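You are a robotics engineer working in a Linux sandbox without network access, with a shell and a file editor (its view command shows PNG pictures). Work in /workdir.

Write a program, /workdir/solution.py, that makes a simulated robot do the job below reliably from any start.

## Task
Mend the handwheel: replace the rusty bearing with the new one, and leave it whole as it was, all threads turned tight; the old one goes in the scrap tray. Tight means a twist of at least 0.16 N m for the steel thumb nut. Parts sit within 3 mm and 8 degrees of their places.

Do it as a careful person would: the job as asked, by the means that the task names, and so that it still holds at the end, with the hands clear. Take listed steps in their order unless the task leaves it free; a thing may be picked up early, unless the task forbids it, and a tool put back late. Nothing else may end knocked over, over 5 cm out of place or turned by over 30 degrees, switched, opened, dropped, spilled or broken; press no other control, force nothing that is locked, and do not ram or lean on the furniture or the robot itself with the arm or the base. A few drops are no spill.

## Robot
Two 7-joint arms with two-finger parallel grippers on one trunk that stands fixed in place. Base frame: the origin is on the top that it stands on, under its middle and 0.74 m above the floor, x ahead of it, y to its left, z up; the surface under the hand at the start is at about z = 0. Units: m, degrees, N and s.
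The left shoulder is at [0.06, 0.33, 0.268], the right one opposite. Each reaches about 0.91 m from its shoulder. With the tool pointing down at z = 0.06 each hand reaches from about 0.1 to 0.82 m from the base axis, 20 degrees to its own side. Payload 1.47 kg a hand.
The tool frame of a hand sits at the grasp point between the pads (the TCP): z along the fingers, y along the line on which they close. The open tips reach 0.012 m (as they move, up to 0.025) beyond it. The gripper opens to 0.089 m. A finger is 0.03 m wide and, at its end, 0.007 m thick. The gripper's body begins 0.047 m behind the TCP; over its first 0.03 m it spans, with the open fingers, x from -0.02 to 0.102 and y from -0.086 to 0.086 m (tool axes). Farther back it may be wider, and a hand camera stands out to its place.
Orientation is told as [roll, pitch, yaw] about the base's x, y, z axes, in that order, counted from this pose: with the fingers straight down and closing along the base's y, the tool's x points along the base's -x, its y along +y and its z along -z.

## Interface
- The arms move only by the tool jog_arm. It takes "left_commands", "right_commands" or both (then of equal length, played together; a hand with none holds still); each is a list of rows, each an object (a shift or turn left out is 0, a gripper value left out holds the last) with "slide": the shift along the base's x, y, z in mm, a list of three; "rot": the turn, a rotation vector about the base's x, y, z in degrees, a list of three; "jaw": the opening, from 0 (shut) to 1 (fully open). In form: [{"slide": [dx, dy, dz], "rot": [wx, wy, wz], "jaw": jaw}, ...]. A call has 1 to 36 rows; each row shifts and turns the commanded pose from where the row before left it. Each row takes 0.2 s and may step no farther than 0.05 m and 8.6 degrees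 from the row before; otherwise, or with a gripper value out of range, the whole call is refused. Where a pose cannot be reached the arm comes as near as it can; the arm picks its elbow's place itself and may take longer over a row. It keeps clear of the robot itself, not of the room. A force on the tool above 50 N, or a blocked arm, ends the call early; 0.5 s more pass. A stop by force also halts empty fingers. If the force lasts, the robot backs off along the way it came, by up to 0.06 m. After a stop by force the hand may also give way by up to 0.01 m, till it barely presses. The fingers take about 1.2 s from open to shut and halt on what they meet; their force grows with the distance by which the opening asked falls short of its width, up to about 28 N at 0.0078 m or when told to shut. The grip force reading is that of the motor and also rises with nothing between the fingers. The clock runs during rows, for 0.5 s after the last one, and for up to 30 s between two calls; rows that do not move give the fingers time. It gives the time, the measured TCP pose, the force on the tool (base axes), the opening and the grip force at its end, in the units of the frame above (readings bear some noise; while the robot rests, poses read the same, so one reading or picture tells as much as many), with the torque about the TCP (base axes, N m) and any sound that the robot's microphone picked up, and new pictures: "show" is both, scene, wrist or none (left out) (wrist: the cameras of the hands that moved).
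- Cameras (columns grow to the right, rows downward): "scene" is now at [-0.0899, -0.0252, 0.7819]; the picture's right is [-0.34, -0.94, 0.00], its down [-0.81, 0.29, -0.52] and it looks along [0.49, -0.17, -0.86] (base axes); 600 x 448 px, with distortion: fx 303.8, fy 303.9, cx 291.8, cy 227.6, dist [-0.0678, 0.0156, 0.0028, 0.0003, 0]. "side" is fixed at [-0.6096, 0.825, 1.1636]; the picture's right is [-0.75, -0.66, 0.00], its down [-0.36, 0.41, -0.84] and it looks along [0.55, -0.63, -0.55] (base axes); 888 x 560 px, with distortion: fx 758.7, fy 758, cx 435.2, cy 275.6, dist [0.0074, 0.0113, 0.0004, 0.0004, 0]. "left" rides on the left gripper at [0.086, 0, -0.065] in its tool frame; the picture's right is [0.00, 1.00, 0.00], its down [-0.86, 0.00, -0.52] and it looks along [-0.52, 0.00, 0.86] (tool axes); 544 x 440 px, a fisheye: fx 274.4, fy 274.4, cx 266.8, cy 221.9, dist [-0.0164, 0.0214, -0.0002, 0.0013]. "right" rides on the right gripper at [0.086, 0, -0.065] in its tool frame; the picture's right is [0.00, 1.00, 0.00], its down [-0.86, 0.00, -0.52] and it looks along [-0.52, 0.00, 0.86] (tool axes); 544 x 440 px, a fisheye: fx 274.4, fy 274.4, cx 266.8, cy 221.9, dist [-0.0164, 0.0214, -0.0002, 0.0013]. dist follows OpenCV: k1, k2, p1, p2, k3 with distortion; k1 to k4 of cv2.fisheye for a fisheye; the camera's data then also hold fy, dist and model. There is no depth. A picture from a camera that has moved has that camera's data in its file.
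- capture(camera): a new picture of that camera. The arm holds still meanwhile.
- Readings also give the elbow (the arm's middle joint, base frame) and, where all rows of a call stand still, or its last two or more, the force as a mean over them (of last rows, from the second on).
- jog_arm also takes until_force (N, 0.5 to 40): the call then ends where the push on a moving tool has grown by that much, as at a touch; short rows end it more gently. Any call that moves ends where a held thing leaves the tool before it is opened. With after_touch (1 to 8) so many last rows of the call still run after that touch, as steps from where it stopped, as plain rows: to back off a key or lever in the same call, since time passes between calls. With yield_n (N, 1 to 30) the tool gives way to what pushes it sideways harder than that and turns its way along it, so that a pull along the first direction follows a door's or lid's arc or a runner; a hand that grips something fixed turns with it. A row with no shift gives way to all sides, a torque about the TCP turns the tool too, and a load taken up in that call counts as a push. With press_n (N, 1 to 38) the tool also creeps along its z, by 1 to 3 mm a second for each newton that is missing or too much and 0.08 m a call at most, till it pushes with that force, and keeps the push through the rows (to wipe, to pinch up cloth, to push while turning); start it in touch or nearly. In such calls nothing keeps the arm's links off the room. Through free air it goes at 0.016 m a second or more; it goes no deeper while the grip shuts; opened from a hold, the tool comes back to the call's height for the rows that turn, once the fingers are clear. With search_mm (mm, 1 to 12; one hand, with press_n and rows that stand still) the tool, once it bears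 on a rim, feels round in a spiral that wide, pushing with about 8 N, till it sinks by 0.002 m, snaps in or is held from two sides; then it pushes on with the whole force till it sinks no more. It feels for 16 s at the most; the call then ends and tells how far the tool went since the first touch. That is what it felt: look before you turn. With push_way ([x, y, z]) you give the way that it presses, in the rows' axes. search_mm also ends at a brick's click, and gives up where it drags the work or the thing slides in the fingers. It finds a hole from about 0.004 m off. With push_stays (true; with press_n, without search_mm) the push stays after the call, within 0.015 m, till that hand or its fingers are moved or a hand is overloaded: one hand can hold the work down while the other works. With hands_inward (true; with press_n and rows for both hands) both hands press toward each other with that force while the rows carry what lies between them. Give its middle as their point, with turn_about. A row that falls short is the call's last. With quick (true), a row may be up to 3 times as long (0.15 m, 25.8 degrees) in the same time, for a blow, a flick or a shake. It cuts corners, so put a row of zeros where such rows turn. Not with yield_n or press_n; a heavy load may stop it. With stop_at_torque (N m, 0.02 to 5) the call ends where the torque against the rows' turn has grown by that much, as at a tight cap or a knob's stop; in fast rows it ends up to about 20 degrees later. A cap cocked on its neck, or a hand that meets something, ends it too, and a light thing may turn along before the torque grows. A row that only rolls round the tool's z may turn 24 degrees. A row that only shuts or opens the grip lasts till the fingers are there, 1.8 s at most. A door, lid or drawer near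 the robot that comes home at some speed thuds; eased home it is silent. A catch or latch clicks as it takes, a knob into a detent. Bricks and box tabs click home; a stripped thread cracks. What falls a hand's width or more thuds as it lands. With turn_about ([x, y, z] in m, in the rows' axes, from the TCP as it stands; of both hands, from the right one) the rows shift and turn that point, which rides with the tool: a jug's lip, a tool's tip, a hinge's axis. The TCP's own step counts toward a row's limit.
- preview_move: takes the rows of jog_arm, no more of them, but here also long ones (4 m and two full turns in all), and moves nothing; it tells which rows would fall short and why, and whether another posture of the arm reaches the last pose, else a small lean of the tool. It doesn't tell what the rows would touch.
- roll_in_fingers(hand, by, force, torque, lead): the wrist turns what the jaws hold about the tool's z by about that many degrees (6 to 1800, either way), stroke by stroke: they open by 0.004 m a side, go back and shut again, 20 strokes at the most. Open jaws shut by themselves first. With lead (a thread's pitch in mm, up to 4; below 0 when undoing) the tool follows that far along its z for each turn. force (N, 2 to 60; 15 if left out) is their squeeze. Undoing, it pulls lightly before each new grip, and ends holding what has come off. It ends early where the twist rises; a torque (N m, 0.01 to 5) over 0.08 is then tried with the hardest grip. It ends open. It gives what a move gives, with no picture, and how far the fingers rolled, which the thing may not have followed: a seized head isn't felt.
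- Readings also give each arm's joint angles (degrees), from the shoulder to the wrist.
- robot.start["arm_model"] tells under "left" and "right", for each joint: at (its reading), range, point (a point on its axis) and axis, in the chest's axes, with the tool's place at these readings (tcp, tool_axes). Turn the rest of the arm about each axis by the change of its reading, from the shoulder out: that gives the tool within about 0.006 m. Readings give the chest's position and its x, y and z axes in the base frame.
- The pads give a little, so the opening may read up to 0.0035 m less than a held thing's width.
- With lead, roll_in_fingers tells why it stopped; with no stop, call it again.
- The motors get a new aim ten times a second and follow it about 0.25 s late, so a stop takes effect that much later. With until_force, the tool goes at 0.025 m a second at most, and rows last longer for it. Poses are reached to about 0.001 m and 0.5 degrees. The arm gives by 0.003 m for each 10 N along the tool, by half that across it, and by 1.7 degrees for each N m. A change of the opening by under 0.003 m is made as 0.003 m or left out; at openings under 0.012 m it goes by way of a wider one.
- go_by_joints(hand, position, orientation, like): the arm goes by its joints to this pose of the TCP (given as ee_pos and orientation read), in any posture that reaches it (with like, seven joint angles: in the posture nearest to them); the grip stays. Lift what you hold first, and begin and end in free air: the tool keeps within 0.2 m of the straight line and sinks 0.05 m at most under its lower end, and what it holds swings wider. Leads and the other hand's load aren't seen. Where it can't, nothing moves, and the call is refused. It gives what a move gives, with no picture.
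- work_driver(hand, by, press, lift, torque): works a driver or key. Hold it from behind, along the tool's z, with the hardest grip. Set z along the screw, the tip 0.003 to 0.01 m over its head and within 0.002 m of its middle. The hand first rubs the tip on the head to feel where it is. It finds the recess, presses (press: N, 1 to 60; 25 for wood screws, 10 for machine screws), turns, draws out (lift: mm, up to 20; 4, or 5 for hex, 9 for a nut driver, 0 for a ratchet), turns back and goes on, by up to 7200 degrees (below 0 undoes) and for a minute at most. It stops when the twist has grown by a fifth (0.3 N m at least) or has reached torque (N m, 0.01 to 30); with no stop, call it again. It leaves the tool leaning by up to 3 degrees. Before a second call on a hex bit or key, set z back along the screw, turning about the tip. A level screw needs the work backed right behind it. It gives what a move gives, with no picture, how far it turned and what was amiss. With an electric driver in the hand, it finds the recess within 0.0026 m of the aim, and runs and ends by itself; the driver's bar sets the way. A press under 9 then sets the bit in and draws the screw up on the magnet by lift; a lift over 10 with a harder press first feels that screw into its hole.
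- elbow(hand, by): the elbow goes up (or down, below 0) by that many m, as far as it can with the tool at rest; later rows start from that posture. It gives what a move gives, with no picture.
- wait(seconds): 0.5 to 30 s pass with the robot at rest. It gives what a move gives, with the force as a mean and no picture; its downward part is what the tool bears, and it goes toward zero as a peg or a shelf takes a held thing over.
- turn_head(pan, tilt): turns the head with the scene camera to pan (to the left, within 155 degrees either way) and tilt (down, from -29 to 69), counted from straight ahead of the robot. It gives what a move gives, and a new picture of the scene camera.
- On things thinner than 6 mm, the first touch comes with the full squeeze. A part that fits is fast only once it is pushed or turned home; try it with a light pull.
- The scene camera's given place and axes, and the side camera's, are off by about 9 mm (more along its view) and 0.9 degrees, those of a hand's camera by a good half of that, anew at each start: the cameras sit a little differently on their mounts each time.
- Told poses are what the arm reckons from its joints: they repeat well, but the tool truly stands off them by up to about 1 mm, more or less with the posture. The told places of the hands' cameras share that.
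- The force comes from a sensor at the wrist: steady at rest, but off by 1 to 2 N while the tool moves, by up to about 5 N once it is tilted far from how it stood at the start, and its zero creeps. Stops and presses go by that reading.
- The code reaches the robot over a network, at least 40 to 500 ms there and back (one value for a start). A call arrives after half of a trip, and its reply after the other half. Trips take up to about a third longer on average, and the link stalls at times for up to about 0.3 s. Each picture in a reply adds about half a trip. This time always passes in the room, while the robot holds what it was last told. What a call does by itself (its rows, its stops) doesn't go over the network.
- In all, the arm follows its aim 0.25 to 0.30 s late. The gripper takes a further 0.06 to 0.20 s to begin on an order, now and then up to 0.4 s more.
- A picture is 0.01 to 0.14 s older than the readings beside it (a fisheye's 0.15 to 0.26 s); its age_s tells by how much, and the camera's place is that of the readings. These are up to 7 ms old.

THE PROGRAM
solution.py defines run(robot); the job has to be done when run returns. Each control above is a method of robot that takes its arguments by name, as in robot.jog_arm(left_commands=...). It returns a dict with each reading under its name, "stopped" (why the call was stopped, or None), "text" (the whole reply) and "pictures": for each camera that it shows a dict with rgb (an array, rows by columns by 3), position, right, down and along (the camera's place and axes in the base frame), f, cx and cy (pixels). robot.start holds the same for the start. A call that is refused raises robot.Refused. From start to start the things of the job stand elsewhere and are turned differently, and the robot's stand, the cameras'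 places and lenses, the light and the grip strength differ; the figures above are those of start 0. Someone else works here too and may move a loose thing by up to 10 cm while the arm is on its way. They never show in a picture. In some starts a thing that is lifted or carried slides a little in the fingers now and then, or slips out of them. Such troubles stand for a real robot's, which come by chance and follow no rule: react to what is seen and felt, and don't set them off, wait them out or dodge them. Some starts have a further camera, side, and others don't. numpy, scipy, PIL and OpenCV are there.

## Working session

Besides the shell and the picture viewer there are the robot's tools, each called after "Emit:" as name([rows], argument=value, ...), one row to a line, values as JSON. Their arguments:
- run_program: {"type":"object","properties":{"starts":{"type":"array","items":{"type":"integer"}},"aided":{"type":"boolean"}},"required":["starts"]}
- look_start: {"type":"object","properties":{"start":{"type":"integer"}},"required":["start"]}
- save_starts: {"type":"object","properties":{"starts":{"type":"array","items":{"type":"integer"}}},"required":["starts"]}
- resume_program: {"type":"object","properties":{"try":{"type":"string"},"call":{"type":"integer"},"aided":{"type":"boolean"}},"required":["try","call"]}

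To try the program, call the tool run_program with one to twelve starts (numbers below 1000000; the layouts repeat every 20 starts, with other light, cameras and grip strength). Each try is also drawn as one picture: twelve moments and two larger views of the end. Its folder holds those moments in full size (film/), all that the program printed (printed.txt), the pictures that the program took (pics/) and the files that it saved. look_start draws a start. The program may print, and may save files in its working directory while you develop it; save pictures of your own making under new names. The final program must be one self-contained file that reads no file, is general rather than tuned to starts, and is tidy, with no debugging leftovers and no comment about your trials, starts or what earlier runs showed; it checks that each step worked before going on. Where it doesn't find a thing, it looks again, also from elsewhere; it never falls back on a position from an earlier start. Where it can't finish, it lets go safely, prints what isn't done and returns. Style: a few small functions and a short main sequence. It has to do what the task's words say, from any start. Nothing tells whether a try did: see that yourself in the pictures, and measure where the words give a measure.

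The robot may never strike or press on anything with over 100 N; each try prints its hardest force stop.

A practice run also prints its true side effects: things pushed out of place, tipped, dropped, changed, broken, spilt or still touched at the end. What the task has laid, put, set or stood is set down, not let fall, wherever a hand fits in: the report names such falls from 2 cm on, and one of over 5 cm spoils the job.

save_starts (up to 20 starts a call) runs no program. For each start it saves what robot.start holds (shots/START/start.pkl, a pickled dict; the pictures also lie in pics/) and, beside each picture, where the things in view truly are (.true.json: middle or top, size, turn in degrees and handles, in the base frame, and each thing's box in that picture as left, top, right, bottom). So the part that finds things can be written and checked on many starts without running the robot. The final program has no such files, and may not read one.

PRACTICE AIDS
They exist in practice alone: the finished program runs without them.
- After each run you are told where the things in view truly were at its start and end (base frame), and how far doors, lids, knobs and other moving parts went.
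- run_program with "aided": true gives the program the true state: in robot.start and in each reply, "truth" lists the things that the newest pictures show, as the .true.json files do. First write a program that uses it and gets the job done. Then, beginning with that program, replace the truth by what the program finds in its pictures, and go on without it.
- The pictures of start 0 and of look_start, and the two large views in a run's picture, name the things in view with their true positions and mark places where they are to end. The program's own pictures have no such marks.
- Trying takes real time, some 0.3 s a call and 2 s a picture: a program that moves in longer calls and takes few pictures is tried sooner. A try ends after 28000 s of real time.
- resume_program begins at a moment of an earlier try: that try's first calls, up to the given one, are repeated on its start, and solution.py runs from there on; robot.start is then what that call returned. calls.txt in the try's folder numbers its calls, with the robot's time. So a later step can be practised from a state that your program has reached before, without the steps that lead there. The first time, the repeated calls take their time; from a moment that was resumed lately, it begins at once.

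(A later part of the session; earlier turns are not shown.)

```bash
cd /workdir && wc -l main.py && sed -n 1,330p main.py
```

```text
1175 main.py
"""Mend the handwheel: strip the spindle, scrap the rusty bearing and build it up again on the new one.

The left arm does the work by its wrist camera, with the right arm raised out of its way.
Lengths are in m, angles in degrees and places in the base frame.
"""
from contextlib import suppress
from dataclasses import dataclass, replace
from itertools import chain, product
from operator import itemgetter

import cv2
import numpy as np
from scipy.optimize import differential_evolution, least_squares
from scipy.spatial.transform import Rotation

UP = np.array([0.0, 0.0, 1.0])
SHOULDER = np.array([0.06, 0.33, 0.268])
RIGHT_SHOULDER = SHOULDER * [1, -1, 1]
TRAVEL = 0.21      # height of the hand at which a carried part clears the handwheel
OVERHEAD = 0.31    # height of the hand at which it clears everything on the bench
STUD_TOP = 0.138
TRAY_FLOOR = 0.004
LEAD = 0.00125     # of the nut's thread
STROKE = 220       # turn of the wrist for each grip on the nut
TIGHT = 0.25       # N m, safely over the 0.16 asked for
ROCK = -25, 65     # leans of the hand that give a part a quarter turn
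SWINGS = np.arange(-135, 136, 15)    # turns of the wrist that are tried
LOOKOUTS = np.array([[0.3, 0], [0.3, -0.12], [0.34, 0.2], [0.2, -0.14], [0.38, 0.06], [0.42, 0.4], [0.38, -0.24]])
CELL = 0.0025
GRID = np.mgrid[-0.12:0.76:CELL, -0.55:0.55:CELL, 0:1][..., 0].transpose(1, 2, 0)

# Middle and spread of each colour: logs of red/green, blue/green and brightness, less those of the table.
TABLE = (0, 0, 0), (0.09, 0.09, 0.6)
STEEL = (0.2, 0.15, 0.85), (0.11, 0.11, 0.8)
BRASS = (0.35, -0.6, 0.5), (0.15, 0.6, 1.1)
RED = (0.8, 0.06, -0.25), (0.3, 0.14, 0.65)
BLACK = (0.19, 0.19, -0.1), (0.1, 0.12, 0.8)
RUST = (0.8, -0.37, -0.45), (0.28, 0.27, 0.7)
OCHRE = (0.47, -0.9, 0.1), (0.13, 0.55, 0.75)


class Trouble(Exception):
    """A step did not work out."""


class Mishap(Trouble):
    """Something that is worth another try."""


class Missed(Mishap):
    """The hand did not get where it should."""


class NoRoom(Trouble):
    """The hand does not fit in."""


# ---------------------------------------------------------------- the things on the bench

def ring(radius, z=0.0, tube=0.0, n=48):
    """Outline of a circle: rows of point, tangent and the signed radius of a tube round it."""
    angle = np.linspace(0, 2 * np.pi, n, endpoint=False)
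    c, s, zero = np.cos(angle), np.sin(angle), np.zeros(n)
    return np.c_[radius * c, radius * s, zero + z, -s, c, zero, zero + tube]


def line(start, end, tube=0.0, n=10):
    return np.c_[np.linspace(start, end, n), np.tile(np.subtract(end, start), (n, 1)), np.full(n, tube)]


def wheel_outline():
    spokes = [heading(turn)[:, 0] for turn in (0, 120, 240)]
    return np.vstack([piece for side in (1, -1) for piece in (
        ring(0.0622, tube=side * 0.0078),
        line([0.0622, 0, 0.03], [0.0622, 0, 0.044], side * 0.007),
        *(line(0.024 * way, 0.05 * way, side * 0.006, 6) for way in spokes))])


def tray_outline():
    corners = np.array([[1, 1, 0], [-1, 1, 0], [-1, -1, 0], [1, -1, 0]]) * [0.055, 0.045, 0]
    return np.vstack([line(a, b, n=20)[2:-2] for a, b in zip(corners, np.roll(corners, 1, axis=0))])


@dataclass(eq=False)
class Thing:
    name: str
    colour: tuple
    face: tuple                  # inner and outer radius of its top face (the wheel: of its rim)
    radius: float
    height: float                # of that face over its foot
    seat: float = 0.0            # height of that face on the spindle
    depth: float = 0.0           # how far below that face the finger tips take it
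    lean: float = 0.0            # of the hand, so that the palm stays off the spindle
    keyed: bool = False          # whether it has to go back turned as it was
    outline: np.ndarray = None   # given for things that are not round
    underside: tuple = None      # radius and level of the rim that shows upside down, if the two sides differ
    top: np.ndarray = None       # where the middle of that face was last known to be
    turn: float = 0.0
    first_turn: float = None
    mounted: bool = False
    upturned: bool = False

    def __post_init__(self):
        self.round = self.outline is None
        self.beside = 1.08 * self.radius + 0.003                 # radius of a ring just outside it
        self.width = 2 * self.radius if self.round else 0.034    # the wheel is held by its hub,
        self.off_middle = 0.0 if self.round else 0.012           # in the gaps beside the crank's spoke

    def edges(self, eye):
        """The edges that show from this place, given in the thing's own axes."""
        if not self.round:
            return self.outline
        bore = self.face[0] - 0.0005
        foot, hole = ring(self.radius, 0.0005 - self.height), ring(bore, -self.height, n=24)
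        crossing = hole[:, :2] + (eye[:2] - hole[:, :2]) * self.height / (eye[2] + self.height)
        return np.vstack([self.rims(), foot[foot[:, :2] @ eye[:2] > self.radius ** 2],
                          hole[np.linalg.norm(crossing, axis=1) < bore]])

    def rims(self):
        return np.vstack([ring(*self.underside) if self.upturned else ring(self.face[1]), ring(self.face[0], n=24)])


def make_things():
    return (
        Thing("nut", STEEL, (0.005, 0.0154), 0.016, 0.0175, 0.145, 0.0135, underside=(0.0154, -0.0055)),
        Thing("washer", BRASS, (0.0051, 0.0145), 0.015, 0.005, 0.127, 0.006),
        Thing("wheel", RED, (0.056, 0.068), 0.07, 0.0168, 0.1128, 0.011, keyed=True, outline=wheel_outline()),
        Thing("dial", STEEL, (0.008, 0.0255), 0.029, 0.02, 0.096, 0.016, keyed=True, underside=(0.0285, 0)),
        Thing("collar", BLACK, (0.0082, 0.0145), 0.015, 0.012, 0.076, 0.0105),
        Thing("rusty bearing", RUST, (0.008, 0.0207), 0.021, 0.014, 0.064, 0.008, 30),
        Thing("new bearing", STEEL, (0.008, 0.0205), 0.021, 0.014, 0.064, 0.008, 30),
        Thing("tray", OCHRE, (0.022, 0.042), 0.068, 0.024, outline=tray_outline()))


# ---------------------------------------------------------------- seeing

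def unit(v):
    return v / np.linalg.norm(v, axis=-1, keepdims=True)


def apart(a, b):
    """Level distance between places."""
    return np.linalg.norm(a[..., :2] - b[..., :2], axis=-1)


def azimuth(way):
    return np.degrees(np.arctan2(way[..., 1], way[..., 0]))


def nearest_turn(yaw, to):
    return to + (yaw - to + 180) % 360 - 180


def log_colour(rgb):
    r, g, b = np.moveaxis(np.log(rgb + 6), -1, 0)
    return np.stack([r - g, b - g, g], axis=-1)


def project(picture, mount, points):
    """Pixels of points in a fisheye picture; mount corrects the camera's place, axes and focal length."""
    told = np.array([picture[key] for key in ("right", "down", "along")])
    local = ((points - picture["position"]) @ told.T - mount[:3]) @ Rotation.from_rotvec(mount[3:6]).as_matrix()
    r = np.hypot(local[..., 0], local[..., 1]) + 1e-9
    angle = np.arctan2(r, local[..., 2])
    scale = (1 + mount[6]) * angle / r * np.polyval([*picture["dist"][::-1], 1], angle ** 2)
    return local[..., :2] * scale[..., None] * [picture["f"], picture["fy"]] + [picture["cx"], picture["cy"]]


class View:
    """A picture of the wrist camera."""

    def __init__(self, picture, mount):
        self.picture, self.mount = picture, mount
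        self.eye = picture["position"] + mount[:3] @ [picture[key] for key in ("right", "down", "along")]
        self.rgb = cv2.GaussianBlur(picture["rgb"].astype(np.float32), (0, 0), 0.7)
        lit = log_colour(self.rgb[self.rgb[..., 1] > 25])
        tint = lit[:, :2].max(axis=1)
        self.table = np.median(lit[tint <= np.percentile(tint, 25)], axis=0)

    def colours(self, points):
        pixels = project(self.picture, self.mount, points).astype(np.float32)
        return cv2.remap(self.rgb, pixels, None, cv2.INTER_LINEAR)

    def likeness(self, colour, points):
        """How well the points show this colour, from 0 to 1; an overexposed red or blue is not counted."""
        rgb = self.colours(points)
        off = (log_colour(rgb) - self.table - colour[0]) / colour[1]
        off[..., :2] *= rgb[..., ::2] < 245
        return np.clip(2.5 - 2 * abs(off).max(axis=-1), 0, 1)

    def shows(self, points):
        """Which points fall in the part of the picture that the black fingers leave free."""
        pixels = project(self.picture, self.mount, points)
        return (abs(pixels - [272, 120]) < [260, 120]).all(axis=-1) & (apart(pixels, np.array([272, 220])) < 300)

    def contrast(self, outline, tops, frames, pixels):
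        """Mean strength of the edges along an outline, for each of several poses."""
        points = tops[:, None] + outline[:, :3] @ frames.transpose(0, 2, 1)
        rays = points - self.eye
        across = unit(np.cross(outline[:, 3:6] @ frames.transpose(0, 2, 1), rays))
        step = pixels * np.linalg.norm(rays, axis=-1, keepdims=True) / self.picture["f"]
        a, b = (self.colours(points + across * (outline[:, 6:] + side * step)) for side in (1, -1))
        return np.sqrt(np.linalg.norm(a - b, axis=-1)).mean(axis=1)

    def fit(self, thing, top, frame, spans, axes=np.eye(3), n=11):
        """Lay a thing's outline on the picture, within spans of three shifts, a pitch and a turn."""
        steps = [np.linspace(-span, span, n if span else 1) for span in spans]
        grid, best = np.stack(np.meshgrid(*steps), axis=-1).reshape(-1, 5), np.zeros(5)
        coarse = 1.5 * max(spans[:3]) / n * self.picture["f"] / np.linalg.norm(top - self.eye)
        outline = thing.edges((self.eye - top) @ frame)
        for zoom in 0.4 ** np.arange(4):
            tries = best + zoom * grid
            frames = frame @ Rotation.from_euler("YZ", tries[:, 3:], degrees=True).as_matrix()
            scores = self.contrast(outline, top + tries[:, :3] @ axes, frames, max(1, zoom * coarse))
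            best = tries[scores.argmax()]
        return top + best[:3] @ axes, best[3], best[4]

    def match(self, thing, top):
        """How well a level thing at this place explains the colours there."""
        face = np.stack([top + ring(r)[:, :3] for r in np.linspace(*thing.face, 6)[1:-1]])
        beside = ring(thing.beside)[None, :, :3]
        beside[beside @ (self.eye - top) > 0, 2] -= thing.height * thing.round
        return self.likeness(thing.colour, face).mean() - self.likeness(thing.colour, top + beside).mean()

    def locate(self, thing, top, turn):
        """Match, place and turn of a thing that lies close to the given ones."""
        top, _, more = self.fit(thing, top, heading(turn), (0.008, 0.008, 0, 0, 0 if thing.round else 8), n=15)
        return self.match(thing, top), top, turn + more

    def side_up(self, part):
        """Whether a part close by lies upside down, and its place as such."""
        fits = []
        for upturned, weight in (False, 1), (True, 1.15):
            guess = replace(part, upturned=upturned)
            top = self.fit(guess, part.top, np.eye(3), (0.006, 0.006, 0, 0, 0))[0]
            fits.append((weight * self.contrast(guess.rims(), top[None], np.eye(3)[None], 1)[0], upturned, top))
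        return max(fits, key=itemgetter(0))[1:]

    def numerals(self, dial, top, turn):
        """The turn nearest to this one at which a numeral stands on the dial's side; there are ten all round."""
        angles = np.radians(azimuth(self.eye - top) + np.arange(-54, 55))
        arc = top + dial.radius * np.c_[np.cos(angles), np.sin(angles), 0 * angles]
        shade = log_colour(self.colours(arc - np.linspace(0.011, 0.015, 5)[:, None, None] * UP))[..., 2].mean(axis=0)
        phase = np.angle(np.diff(shade, 2) * np.hanning(len(angles) - 2) @ np.exp(10j * angles[1:-1]), deg=True)
        return nearest_turn(phase, 10 * turn) / 10

    def find(self, thing, z, region):
        """Match, place and turn of what is most like a thing in a region, with its face at this height."""
        r = np.hypot(*np.mgrid[-34:35, -34:35]) * CELL
        face, beside = (thing.face[0] < r) & (r < thing.face[1]), abs(r - thing.beside) < CELL
        score = cv2.filter2D(self.likeness(thing.colour, GRID + z * UP), -1, face / face.sum() - beside / beside.sum())
        score *= disc(self.eye, 0.48) & (self.shows(GRID + z * UP) | (thing.colour is not BLACK))
        top, turn = GRID[region][score[region].argmax()] + z * UP, thing.turn
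        if not thing.round:
            top = self.fit(thing, top, np.eye(3), (0.006, 0.006, 0, 0, 0))[0] if thing.keyed else top
            turn = self.fit(thing, top, np.eye(3), (0, 0, 0, 0, 180), n=121)[2]
        if thing.name == "wheel":
            crank = np.linspace([0.0622, 0, 0.015], [0.0622, 0, 0.048], 12)[None]
            turn = min(turn + np.array([0, 120, 240]), key=lambda t: self.colours(top + crank @ heading(t).T).mean())
        return self.locate(thing, top, turn)


def spot(thing, views, bare, region):
    """Strength and place of the patch of a thing's colour on the bare table that the views best agree on."""
    patches = []
    for z in np.arange(0.005, 0.04, 0.008):
        points, votes, voters = GRID + z * UP, 0, 1
        for view in views:
            behind = view.eye + (points - view.eye) / (1 - z / view.eye[2])
            shown = view.shows(points) & bare[cells(behind)]
            votes, voters = votes + shown * view.likeness(thing.colour, points), voters + shown
        inner, outer = (cv2.GaussianBlur(votes / voters, (0, 0), size * thing.radius / CELL) for size in (0.4, 1.5))
        score = (inner - outer)[region]
        patches.append((score.max(), points[region][score.argmax()]))
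    return max(patches, key=itemgetter(0))


def redness(views, points):
    """How well the views agree that the points are red."""
    shown = [view.shows(points) for view in views]
    return sum(seen * view.likeness(RED, points) for seen, view in zip(shown, views)) / (1 + sum(shown))


def tilted_pose(wheel, views):
    """Match, place and axes of the wheel near its noted place, whichever way it leans."""
    def misfit(x):
        tops, frames = x[:3].T, Rotation.from_euler("xyz", x[3:].T, degrees=True).as_matrix()
        edges = np.mean([view.contrast(wheel.outline, tops, frames, 3) for view in views], axis=0)
        return -edges * redness(views, tops[:, None] + wheel.outline[:, :3] @ frames.transpose(0, 2, 1)).mean(axis=1)

    bounds = [*(wheel.top[:2, None] + [-0.04, 0.04]), (0.01, 0.17), (-55, 55), (-55, 55), (-70, 70)]
    options = dict(vectorized=True, updating="deferred", polish=False, tol=0.002)
    x = min((differential_evolution(misfit, bounds, seed=i, **options) for i in range(3)), key=itemgetter("fun")).x
    frame = Rotation.from_euler("xyz", x[3:], degrees=True).as_matrix()
    return redness(views, x[:3] + wheel.outline[None, :, :3] @ frame.T).mean(), x[:3], frame


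def calibrate(views, wheel, nut):
    """The camera's mount and the spindle's place, from views of the handwheel all round."""
    marks = []
    for view in views:
        rim = view.fit(wheel, wheel.top, heading(wheel.turn), (0.014, 0.014, 0.01, 0, 0))[0]
        head = view.fit(nut, rim + (nut.seat - wheel.seat) * UP, np.eye(3), (0.003, 0.003, 0, 0, 0))[0]
        for thing, top in (wheel, rim), (nut, head):
            points = ring(thing.face[1], n=8)[:, :3] if thing is wheel else np.zeros((4, 3))
            marks.append((view.picture, points + thing.seat * UP, project(view.picture, view.mount, top + points)))

    def misfit(x):
        off = [project(picture, x[:7], points + [*x[7:], 0]) - seen for picture, points, seen in marks]
        return np.r_[np.concatenate(off).ravel(), x[:7] / [0.004, 0.004, 0.004, 0.01, 0.01, 0.01, 0.01]]

    result = least_squares(misfit, np.r_[views[0].mount, wheel.top[:2]], x_scale=0.001, loss="soft_l1")
    return result.x[:7], np.r_[result.x[7:], 0], np.median(abs(result.fun))


# ---------------------------------------------------------------- moving

def heading(yaw):
    return Rotation.from_rotvec(np.multiply.outer(yaw, UP), degrees=True).as_matrix()


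def attitude(yaw, lean):
    """Axes of the tool; a lean raises its camera."""
    return heading(yaw) @ Rotation.from_rotvec([0, lean, 0], degrees=True).as_matrix() * [-1, 1, -1]


def outward(place):
    """The yaw at which the wrist is in the middle of its range, with the hand at this place."""
    return 180 + azimuth(place[..., :2] - SHOULDER[:2])
```

```bash
cd /workdir && sed -n 330,760p main.py
```

```text
def wrist_bend(wrists, pointing):
    """How far the fingers point down from the line of the forearm, with the elbow up."""
    out = wrists - SHOULDER
    span = np.linalg.norm(out, axis=1)
    forearm = np.arcsin(out[:, 2] / span) - np.arccos(np.minimum((span ** 2 + 0.035) / (0.704 * span), 1)) - 0.22
    return np.degrees(forearm - np.arctan2(pointing[:, 2], (pointing[:, :2] * unit(out[:, :2])).sum(axis=1)))


def strain(places, yaws, lean):
    """How awkward poses are: the wrist close to a shoulder, back by the mast or far out, twisted or folded."""
    pointing = attitude(yaws, lean)[..., 2]
    wrists = places - 0.247 * pointing
    near = np.linalg.norm(wrists - SHOULDER, axis=1)
    far = np.linalg.norm(wrists + (TRAVEL - places[:, 2:]) * UP - SHOULDER, axis=1)
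    swings = np.radians(yaws - outward(places))
    return np.maximum(0, [0.1 * (0.33 - near), 0.25 - near, 0.3 * (0.28 - apart(wrists, RIGHT_SHOULDER)),
                          0.3 * (0.1 - wrists[:, 0]), far - 0.66, 0.001 * abs(swings), 0.02 * (abs(swings) - 1.9),
                          0.0004 * lean * np.cos(swings), 0.003 * (15 - wrist_bend(wrists, pointing))]).sum(axis=0)


def tip_reach(gap):
    return np.interp(gap, [0, 0.03, 0.042, 0.058, 0.07, 0.089], [0.025, 0.0247, 0.0237, 0.0213, 0.0184, 0.012])


def rise(by):
    return {"slide": [0, 0, float(1000 * by)]}


def jaws(gap):
    return {"jaw": min(gap / 0.089, 1.0)}


def roll(by, step=22):
    n = int(np.ceil(abs(by) / step))
    return [{"rot": [0, 0, float(by / n)]}] * n


def go_to_joints(robot, side, joints):
    model = robot.start["arm_model"][side]
    place, axes = np.array(model["tcp"]), np.array(model["tool_axes"])
    for point, axis, at, joint in reversed(list(zip(model["point"], model["axis"], model["at"], joints))):
        turn = Rotation.from_rotvec(np.multiply(axis, joint - at), degrees=True)
        place, axes = turn.apply(place - point) + point, turn.apply(axes)
    angles = Rotation.from_matrix(axes.T * [-1, 1, -1]).as_euler("xyz", degrees=True)
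    return robot.go_by_joints(hand=side, position=(place + SHOULDER[2] * UP).tolist(),
                              orientation=angles.tolist(), like=joints)


def raise_right_arm(robot, facing=0.0):
    """Stand the right arm up over its shoulder, off the walls; it is narrowest from the side that it faces."""
    back = 25 - 0.22 * abs(facing)
    reply = go_to_joints(robot, "right", [facing, -back, 0, 30 + back, 0, 70, robot.start["right_joint angles"][6]])
    if reply["stopped"]:
        raise Trouble(f"the right arm did not get out of the way: {reply['stopped']}")


@dataclass
class Grip:
    """How a part sits in the hand."""
    part: Thing
    point: np.ndarray    # the middle of its top face, in the tool's axes
    lean: float          # the hand's lean at which it is level
    gap: float           # the opening that the fingers need room for
    twist: float = 0.0   # its turn less the hand's yaw

    @classmethod
    def planned(cls, part, lean=0.0):
        """Leaning fingers take a part nearer to their low corner, which has to stay off the table."""
        aside = lean and np.clip(0.015 - (part.height - part.depth) / abs(np.sin(np.radians(lean))), 0, 0.012)
        tips = np.array([-np.sign(lean) * aside, 0, tip_reach(part.width)])
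        return cls(part, tips + [-part.off_middle, 0, part.depth] @ attitude(0, lean), lean, part.width + 0.012)

    def hand_for(self, top, yaw):
        return top - attitude(yaw, self.lean) @ self.point


class Hand:
    """The left hand: its readings, its moves and its camera."""

    def __init__(self, robot):
        self.robot, self.mount, self.grip, self.shunned = robot, np.zeros(7), None, []
        self.fixed = np.zeros(GRID.shape[:2])    # heights of all that stays put on the bench
        self.read(robot.start)

    def read(self, reply):
        self.joints = reply["left_joint angles"]
        self.place = np.array(reply["left_ee_pos"])
        self.tilt, self.lean, yaw = reply["left_orientation"]
        self.yaw = nearest_turn(yaw, 180 + self.joints[6] - self.joints[0] - self.joints[2])
        self.axes = Rotation.from_euler("xyz", reply["left_orientation"], degrees=True).as_matrix() * [-1, 1, -1]
        self.gap, self.torque = reply["left_finger_gap"], reply["left_moment"][2]
        if self.grip and self.gap < self.grip.part.width - 0.005:
            raise Mishap(f"the {self.part_with().name} slipped out of the fingers")
        return reply["stopped"]

    def jog(self, rows, **options):
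        """Play rows; tells whether something stopped them."""
        return any(self.read(self.robot.jog_arm(left_commands=rows[i:i + 36], **options))
                   for i in range(0, len(rows), 36))

    def rows_via(self, poses, step=0.03, angle=8, tilt=0):
        """Rows that lead through poses of place, yaw and lean."""
        rows, at, start = [], self.place, [self.tilt, self.lean, self.yaw]
        for place, yaw, lean in poses:
            end = np.array([tilt, lean, yaw])
            n = int(max(np.linalg.norm(place - at) / step, np.linalg.norm(end - start) / angle)) + 1
            way = Rotation.from_euler("xyz", np.linspace(start, end, n + 1), degrees=True)
            rows += [{"slide": (1000 * (place - at) / n).tolist(), "rot": turn.tolist()}
                     for turn in (way[1:] * way[:-1].inv()).as_rotvec(degrees=True)]
            at, start = place, end
        return rows

    def move(self, place, yaw, lean, tilt=0):
        """Go through free air."""
        for _ in range(2):
            stopped = self.jog(self.rows_via([(place, yaw, lean)], tilt=tilt) + [{}])
            if not stopped and np.linalg.norm(self.place - place) < 0.004 and abs(self.yaw - yaw) < 3:
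                return
        self.shun(place, yaw)

    def shun(self, place, yaw):
        """Give up on a pose, and keep away from it from now on."""
        self.shunned.append((place, yaw))
        raise Missed(f"the hand did not get to {place.round(3)}")

    def has_room(self, poses):
        """Whether a way through these poses keeps clear of all that a higher one would clear."""
        ends = np.array([np.r_[pose] for pose in poses])
        steps = np.linspace(ends[:-1], ends[1:], 20).reshape(-1, 5)
        points = np.array([step[:3] + hand_points(0.07) @ attitude(*step[3:]).T for step in steps])
        return room(self.fixed * (self.fixed < OVERHEAD), points).min() > 0.01

    def route(self, place, yaw, lean):
        """Poses that lead up, across and down to a place, if need be turning at the open middle of the bench.

        Empty if the arm cannot follow any such way.
        """
        for z, direct in product(sorted((TRAVEL, OVERHEAD), key=lambda z: abs(z - place[2])), (True, False)):
            via = [] if direct else [(np.r_[LOOKOUTS[0], z], self.yaw, self.lean), (np.r_[LOOKOUTS[0], z], yaw, lean)]
            poses = [(np.r_[self.place[:2], z], self.yaw, self.lean), *via, (np.r_[place[:2], z], yaw, lean)]
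            if z >= OVERHEAD or self.has_room(poses):
                poses = poses[1:] if abs(self.place[2] - z) < 0.005 else poses
                poses += [(place, yaw, lean)] if abs(place[2] - z) > 0.005 else []
                preview = self.robot.preview_move(left_commands=self.rows_via(poses, 0.1, 30))
                if "every row is in reach" in preview["text"]:
                    return poses
        return []

    def travel(self, place, yaw, lean, z=TRAVEL):
        """Go over a place, and bring the elbow up again if it has swung out."""
        poses = self.route(np.r_[place[:2], z], yaw, lean)
        if not poses:
            raise NoRoom(f"the arm finds no way to {place.round(3)}")
        for pose in poses:
            self.move(*pose)
        if abs(self.joints[2]) > 36:
            self.read(self.robot.elbow(hand="left", by=0.2))

    def unwind(self):
        """If the upper arm has rolled over or the wrist has folded back, go to the usual posture, high up."""
        if abs(self.joints[2]) > 90 or self.joints[5] < 0:
            self.jog([rise((0.36 - self.place[2]) / 10)] * 10)
            for joints in np.linspace(self.joints, [30, 0, 0, 95, 0, 85, 0], 11)[1:]:
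                with suppress(self.robot.Refused):
                    self.read(go_to_joints(self.robot, "left", joints.tolist()))

    def feel(self, place, force, step=0.003):
        """Go slowly, keeping the hand's attitude; tells whether it touched something first."""
        n = int(np.linalg.norm(place - self.place) / step) + 1
        return self.jog([{"slide": (1000 * (place - self.place) / n).tolist()}] * n, until_force=force)

    def look(self):
        return View(self.robot.capture(camera="left")["pictures"]["left"], self.mount)

    def hold(self, part):
        """Shut the fingers on a part and note how it sits in them."""
        self.jog([jaws(0)])
        if not -0.003 < self.gap - part.width < 0.0015:
            raise Missed(f"the fingers missed the {part.name}")
        point = (part.top - self.place) @ self.axes * [1, 0, 1]
        self.grip = Grip(part, point, self.lean, part.width + 0.012, part.turn - self.yaw)

    def held_top(self):
        return self.place + self.axes @ self.grip.point

    def check_grip(self):
        """See how the part sits in the fingers now, as it may have slid down, sagged or turned."""
        view, grip = self.look(), self.grip
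        spans = (0.003 if grip.lean > 15 else 0, 0, 0.008, 0 if grip.part.round else 10, 0)
        frame = self.axes @ attitude(0, grip.lean).T
        top, pitch, _ = view.fit(grip.part, self.held_top(), frame, spans, frame.T)
        grip.point = (top - self.place) @ self.axes
        grip.lean -= pitch if abs(pitch) > 2 else 0
        if grip.part.name == "dial":
            grip.twist = view.numerals(grip.part, top, self.yaw + grip.twist) - self.yaw
        return view

    def part_with(self):
        """Note where and how the part leaves the hand."""
        part = self.grip.part
        part.top, part.turn, self.grip = self.held_top(), self.yaw + self.grip.twist, None
        return part

    def let_go(self):
        """Open the fingers and rise off the part."""
        self.jog([jaws(self.part_with().width + 0.012)])
        self.move(np.r_[self.place[:2], TRAVEL], self.yaw, self.lean)


# ---------------------------------------------------------------- room on the bench

def cells(points):
    """Indices of the grid's cells under points."""
    index = np.clip(np.rint((points - GRID[0, 0])[..., :2] / CELL), 0, np.subtract(GRID.shape[:2], 1)).astype(int)
    return index[..., 0], index[..., 1]


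def disc(middle, radius):
    return apart(GRID, middle) < radius


def box(middle, turn, half):
    return np.all(abs((GRID[..., :2] - middle[:2]) @ heading(turn)[:2, :2]) < half, axis=-1)


def fixed_heights(views, axis, loose):
    """Heights of all that stays put: what hides the table is taken to rise like a leaning leaflet, or as a wall."""
    covered = np.array([view.likeness(TABLE, GRID) < 0.2 for view in views])
    shown = np.array([view.shows(GRID) for view in views]) & ~disc(axis, 0.12)
    hidden = covered.all(axis=0) | ((covered & shown).sum(axis=0) > 0.6 * shown.sum(axis=0))
    hidden = cv2.medianBlur(hidden.astype(np.uint8), 5).astype(bool)
    for thing in loose:
        hidden &= ~disc(thing.top, thing.radius + 0.012)
    hidden &= ~box([-0.02, 0], 0, [0.1, 0.06])
    stand = hidden & disc(axis, 0.1)
    run = (hidden & ~stand).astype(float)
    for i in range(1, len(run)):
        run[i] *= run[i - 1] + 1
    heights = np.where(run > 0, np.minimum(0.03 + 2.8 * CELL * run, 0.265), 0.015 * stand)
    heights[(hidden.mean(axis=1) > 0.95) & (GRID[:, 0, 0] > axis[0])] = 0.4
    return np.max([heights, 0.1 * box([-0.025, 0], 0, [0.1, 0.045]), 0.4 * box([-0.06, 0], 0, [0.07, 0.02])], axis=0)


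def hand_points(gap):
    """Points on the outside of the open hand, in the tool's axes; the spindle does not fit between them."""
    profile = [(-0.005, tip_reach(gap)), (0, tip_reach(gap)), (0.007, tip_reach(gap)), (0.013, 0), (0.03, -0.025)]
    fingers = [(x, side * (gap / 2 + y), z) for y, z in profile for x in (-0.015, 0, 0.015) for side in (-1, 1)]
    palm = product((-0.02, -0.007, 0.007, 0.02), np.linspace(-1, 1, 9) * (gap / 2 + 0.042), [-0.047])
    camera = product(np.linspace(0.036, 0.102, 5), np.linspace(-0.025, 0.025, 4), (-0.047, -0.08))
    wrist = (ring(0.05, z, n=18)[:, :3] for z in np.linspace(-0.08, -0.28, 9))
    return np.vstack([fingers, *palm, *camera, ring(0.035, -0.07, n=14)[:, :3], *wrist])


def room(heights, points):
    """Level distance from each point to the nearest thing that reaches up to it."""
    levels = np.stack([cv2.distanceTransform((heights <= z).astype(np.uint8), cv2.DIST_L2, 5)
                       for z in np.arange(0, 0.3, 0.01)])
    level = np.clip((points[..., 2] - 0.003) / 0.01, 0, len(levels) - 1).astype(int)
    return CELL * levels[(level, *cells(points))]


# ---------------------------------------------------------------- the job

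class Job:
    def __init__(self, robot):
        self.hand = Hand(robot)
        self.things = make_things()
        self.nut, self.washer, self.wheel, self.dial, self.collar, self.rusty, self.new, self.tray = self.things
        self.axis = None
        self.open = None     # where parts are looked for: the farther out, the wider a berth other things get
        self.vacant = []     # places where a lost part has been looked for from close by

    def lookouts(self, place):
        """Views of the bench from one lookout after another, the nearest to a place first."""
        for swing in -90, 90:
            for lookout in LOOKOUTS[np.argsort(apart(LOOKOUTS, place))]:
                with suppress(NoRoom):
                    self.hand.travel(lookout, outward(lookout) + swing, 25, OVERHEAD)
                    yield self.hand.look()

    def search(self, thing, z=None, views=()):
        """Find a thing in the given views or from the lookouts; a part that does not lie flat is freed."""
        for _ in range(4):
            last, seen = LOOKOUTS[0] if thing.top is None else thing.top, []
            if thing.top is None or thing is self.tray:
                region = disc(last, 0.45)
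            else:
                region = room(self.heights(thing, True) + ~self.open, GRID) > min(thing.radius, 0.02) - 0.005
                for place in self.vacant:
                    region &= ~disc(place, 0.025)
            for group in chain([views] if views else [], ([view] for view in self.lookouts(last))):
                finds = [view.find(thing, z or thing.height, region) for view in group]
                match, top, turn = max(finds, key=itemgetter(0))
                if match > 0.65:
                    thing.top, thing.turn = top, turn
                    return
                seen += group
            put_right = self.free_askew if thing.round else self.level_wheel
            if thing.top is None or thing is self.tray or not (seen and put_right(thing, seen)):
                break
            views = ()
        raise Trouble(f"the {thing.name} is nowhere to be seen")

    def views_round(self, place):
        """Views of a place from above, from three sides as far as the arm gets there."""
        views = []
        for swing in -100, 0, 100:
            with suppress(NoRoom):
                self.hand.travel(place, outward(place) + swing, 0, OVERHEAD)
                views.append(self.hand.look())
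        return views

    def level_wheel(self, wheel, views):
        """If the wheel hangs or leans askew, take it square to its hub and set it down flat; tells whether it did."""
        hand, layers = self.hand, np.arange(0.01, 0.16, 0.008)[:, None, None] * UP
        points = GRID[::3, ::3][disc(wheel.top, 0.25)[::3, ::3]] + layers
        red = redness(views, points)
        wheel.top = points[red >= 0.75 * red.max()].mean(axis=0)
        views = views + self.views_round(wheel.top)
        views.sort(key=lambda view: -view.shows(wheel.top + ring(0.08)[None, :, :3]).mean())
        match, wheel.top, frame = tilted_pose(wheel, views[:6])
        spokes = sorted((frame @ heading(turn) for turn in (0, 120, 240)), key=itemgetter((2, 0)))
        for spoke, side in product(spokes if match > 0.4 else [], (1, -1)):
            with suppress(NoRoom, Missed):
                self.take_square(wheel, spoke, side)
                break
        else:
            return False
        hand.feel(np.r_[hand.place[:2], TRAVEL], 12, 0.005)
        hand.move(np.r_[hand.place[:2], OVERHEAD], hand.yaw, 0)
        self.park(wheel)
        return True

    def take_square(self, wheel, spoke, side):
        """Grip the wheel's hub along its axis, beside the spoke with these axes, the camera on either side."""
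        hand, gap = self.hand, wheel.width + 0.016
        tilt, lean, yaw = Rotation.from_matrix(spoke * [side, side, 1]).as_euler("xyz", degrees=True)
        grip = Grip(wheel, Grip.planned(wheel).point * [side, 1, 1], lean, gap)
        place = wheel.top - spoke * [-side, side, -1] @ grip.point
        above = place + 0.08 * spoke[:, 2]
        yaw = self.plan(grip, wheel.top, [yaw], on_spindle=apart(wheel.top, self.axis) < wheel.radius)[1]
        hand.jog([jaws(gap)])
        hand.travel(above, yaw, lean, OVERHEAD)
        hand.move(above, yaw, lean, tilt)
        hand.feel(place, 4)
        try:
            hand.hold(wheel)
        except Missed:
            hand.jog([jaws(gap)])
            hand.move(above, yaw, lean, tilt)
            raise
        hand.grip.lean = 0

    def take_off_spokes(self, part):
        """If a part lies on the mounted wheel, set it down on the table; tells whether it was there."""
        hand, grip, views = self.hand, Grip.planned(part), self.views_round(self.axis)
        z, region = self.wheel.seat + 0.005 + part.height, disc(self.axis, 0.07) & ~disc(self.axis, 0.02)
        tops = [view.find(part, z, region)[1] for view in views]
        matches = [np.mean([view.match(part, top) for view in views]) for top in tops]
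        if max(matches, default=0) < 0.45:
            return False
        part.top = top = tops[np.argmax(matches)]
        yaw = self.plan(grip, top, azimuth(top - self.axis) + np.array([0, 180]), on_spindle=True)[1]
        hand.travel(grip.hand_for(top, yaw), yaw, 0)
        hand.feel(grip.hand_for(top, yaw), 4)
        hand.hold(part)
        self.lift(part)
        self.park(part)
        return True

    def free_askew(self, part, views):
        """Look over the patches of the part's colour in these views and free it; tells whether it was there."""
        taken = ~self.open | (self.hand.fixed > 0) | box([0, 0], 0, [0.07, 0.08])
        for other in self.things:
            if other is not part and (other.round or other is self.tray and part is self.washer):
                taken |= disc(other.top, other.radius)
        bare = room(taken, GRID) > 0.008
        unchecked = bare & disc(self.axis, 0.55)
        for _ in range(5):
            top = spot(part, views, bare, unchecked)[1]
            unchecked &= ~disc(top, 0.05)
            close = self.views_round(top)
            strength, top = spot(part, close, bare, bare & disc(top, 0.04)) if close else (0, top)
            if strength > 0.16:
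                part.top = top
                self.free(part)
                self.hand.jog([jaws(part.width + 0.016)])
                return True
        return False

    def free(self, part):
        """Get a loose part into the open: take the wheel away if it is in the way, or else drag the part."""
        wheel, self.vacant = self.wheel, []
        if part is wheel:
            return self.level_wheel(wheel, self.views_round(wheel.top))
        if apart(part.top, wheel.top) > wheel.radius + (0.05 if wheel.mounted else part.radius):
            return self.draw_out(part)
        if not wheel.mounted:
            return self.carry(wheel, self.park)
        above = [other for other in (self.washer, wheel) if other.mounted]
        for other in above:
            self.carry(other, self.park)
        self.search(part)
        self.carry(part, self.park)
        for other in reversed(above):
            self.carry(other, self.mount)

    def draw_out(self, part):
        """Move a part a short way toward the most room."""
        ways = heading(np.arange(0, 360, 15))[..., 0]
        rays = part.top * [1, 1, 0] + np.linspace(0, 0.04, 5)[:, None, None] * ways
        free = room(self.heights(part, False) + disc(RIGHT_SHOULDER, 0.19), rays)
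        way = ways[free.sum(axis=0).argmax()]
        if not self.pinch(part, way, cornered=free[0, 0] < part.radius + 0.01):
            self.drag(part, way)

    def touch_down(self, grip, foot, yaws=None, ignore=0):
        """Lower the finger tips over a place till they meet something; tells whether there was room for that."""
        hand = self.hand
        try:
            yaw = self.plan(grip, foot + 0.005 * UP, yaws, ignore=ignore)[1]
        except NoRoom:
            return False
        hand.travel(grip.hand_for(foot, yaw), yaw, grip.lean)
        hand.jog([jaws(grip.gap)])
        hand.move(grip.hand_for(foot + 0.06 * UP, yaw), yaw, grip.lean)
        hand.feel(grip.hand_for(foot, yaw), 3, 0.002)
        return True
```

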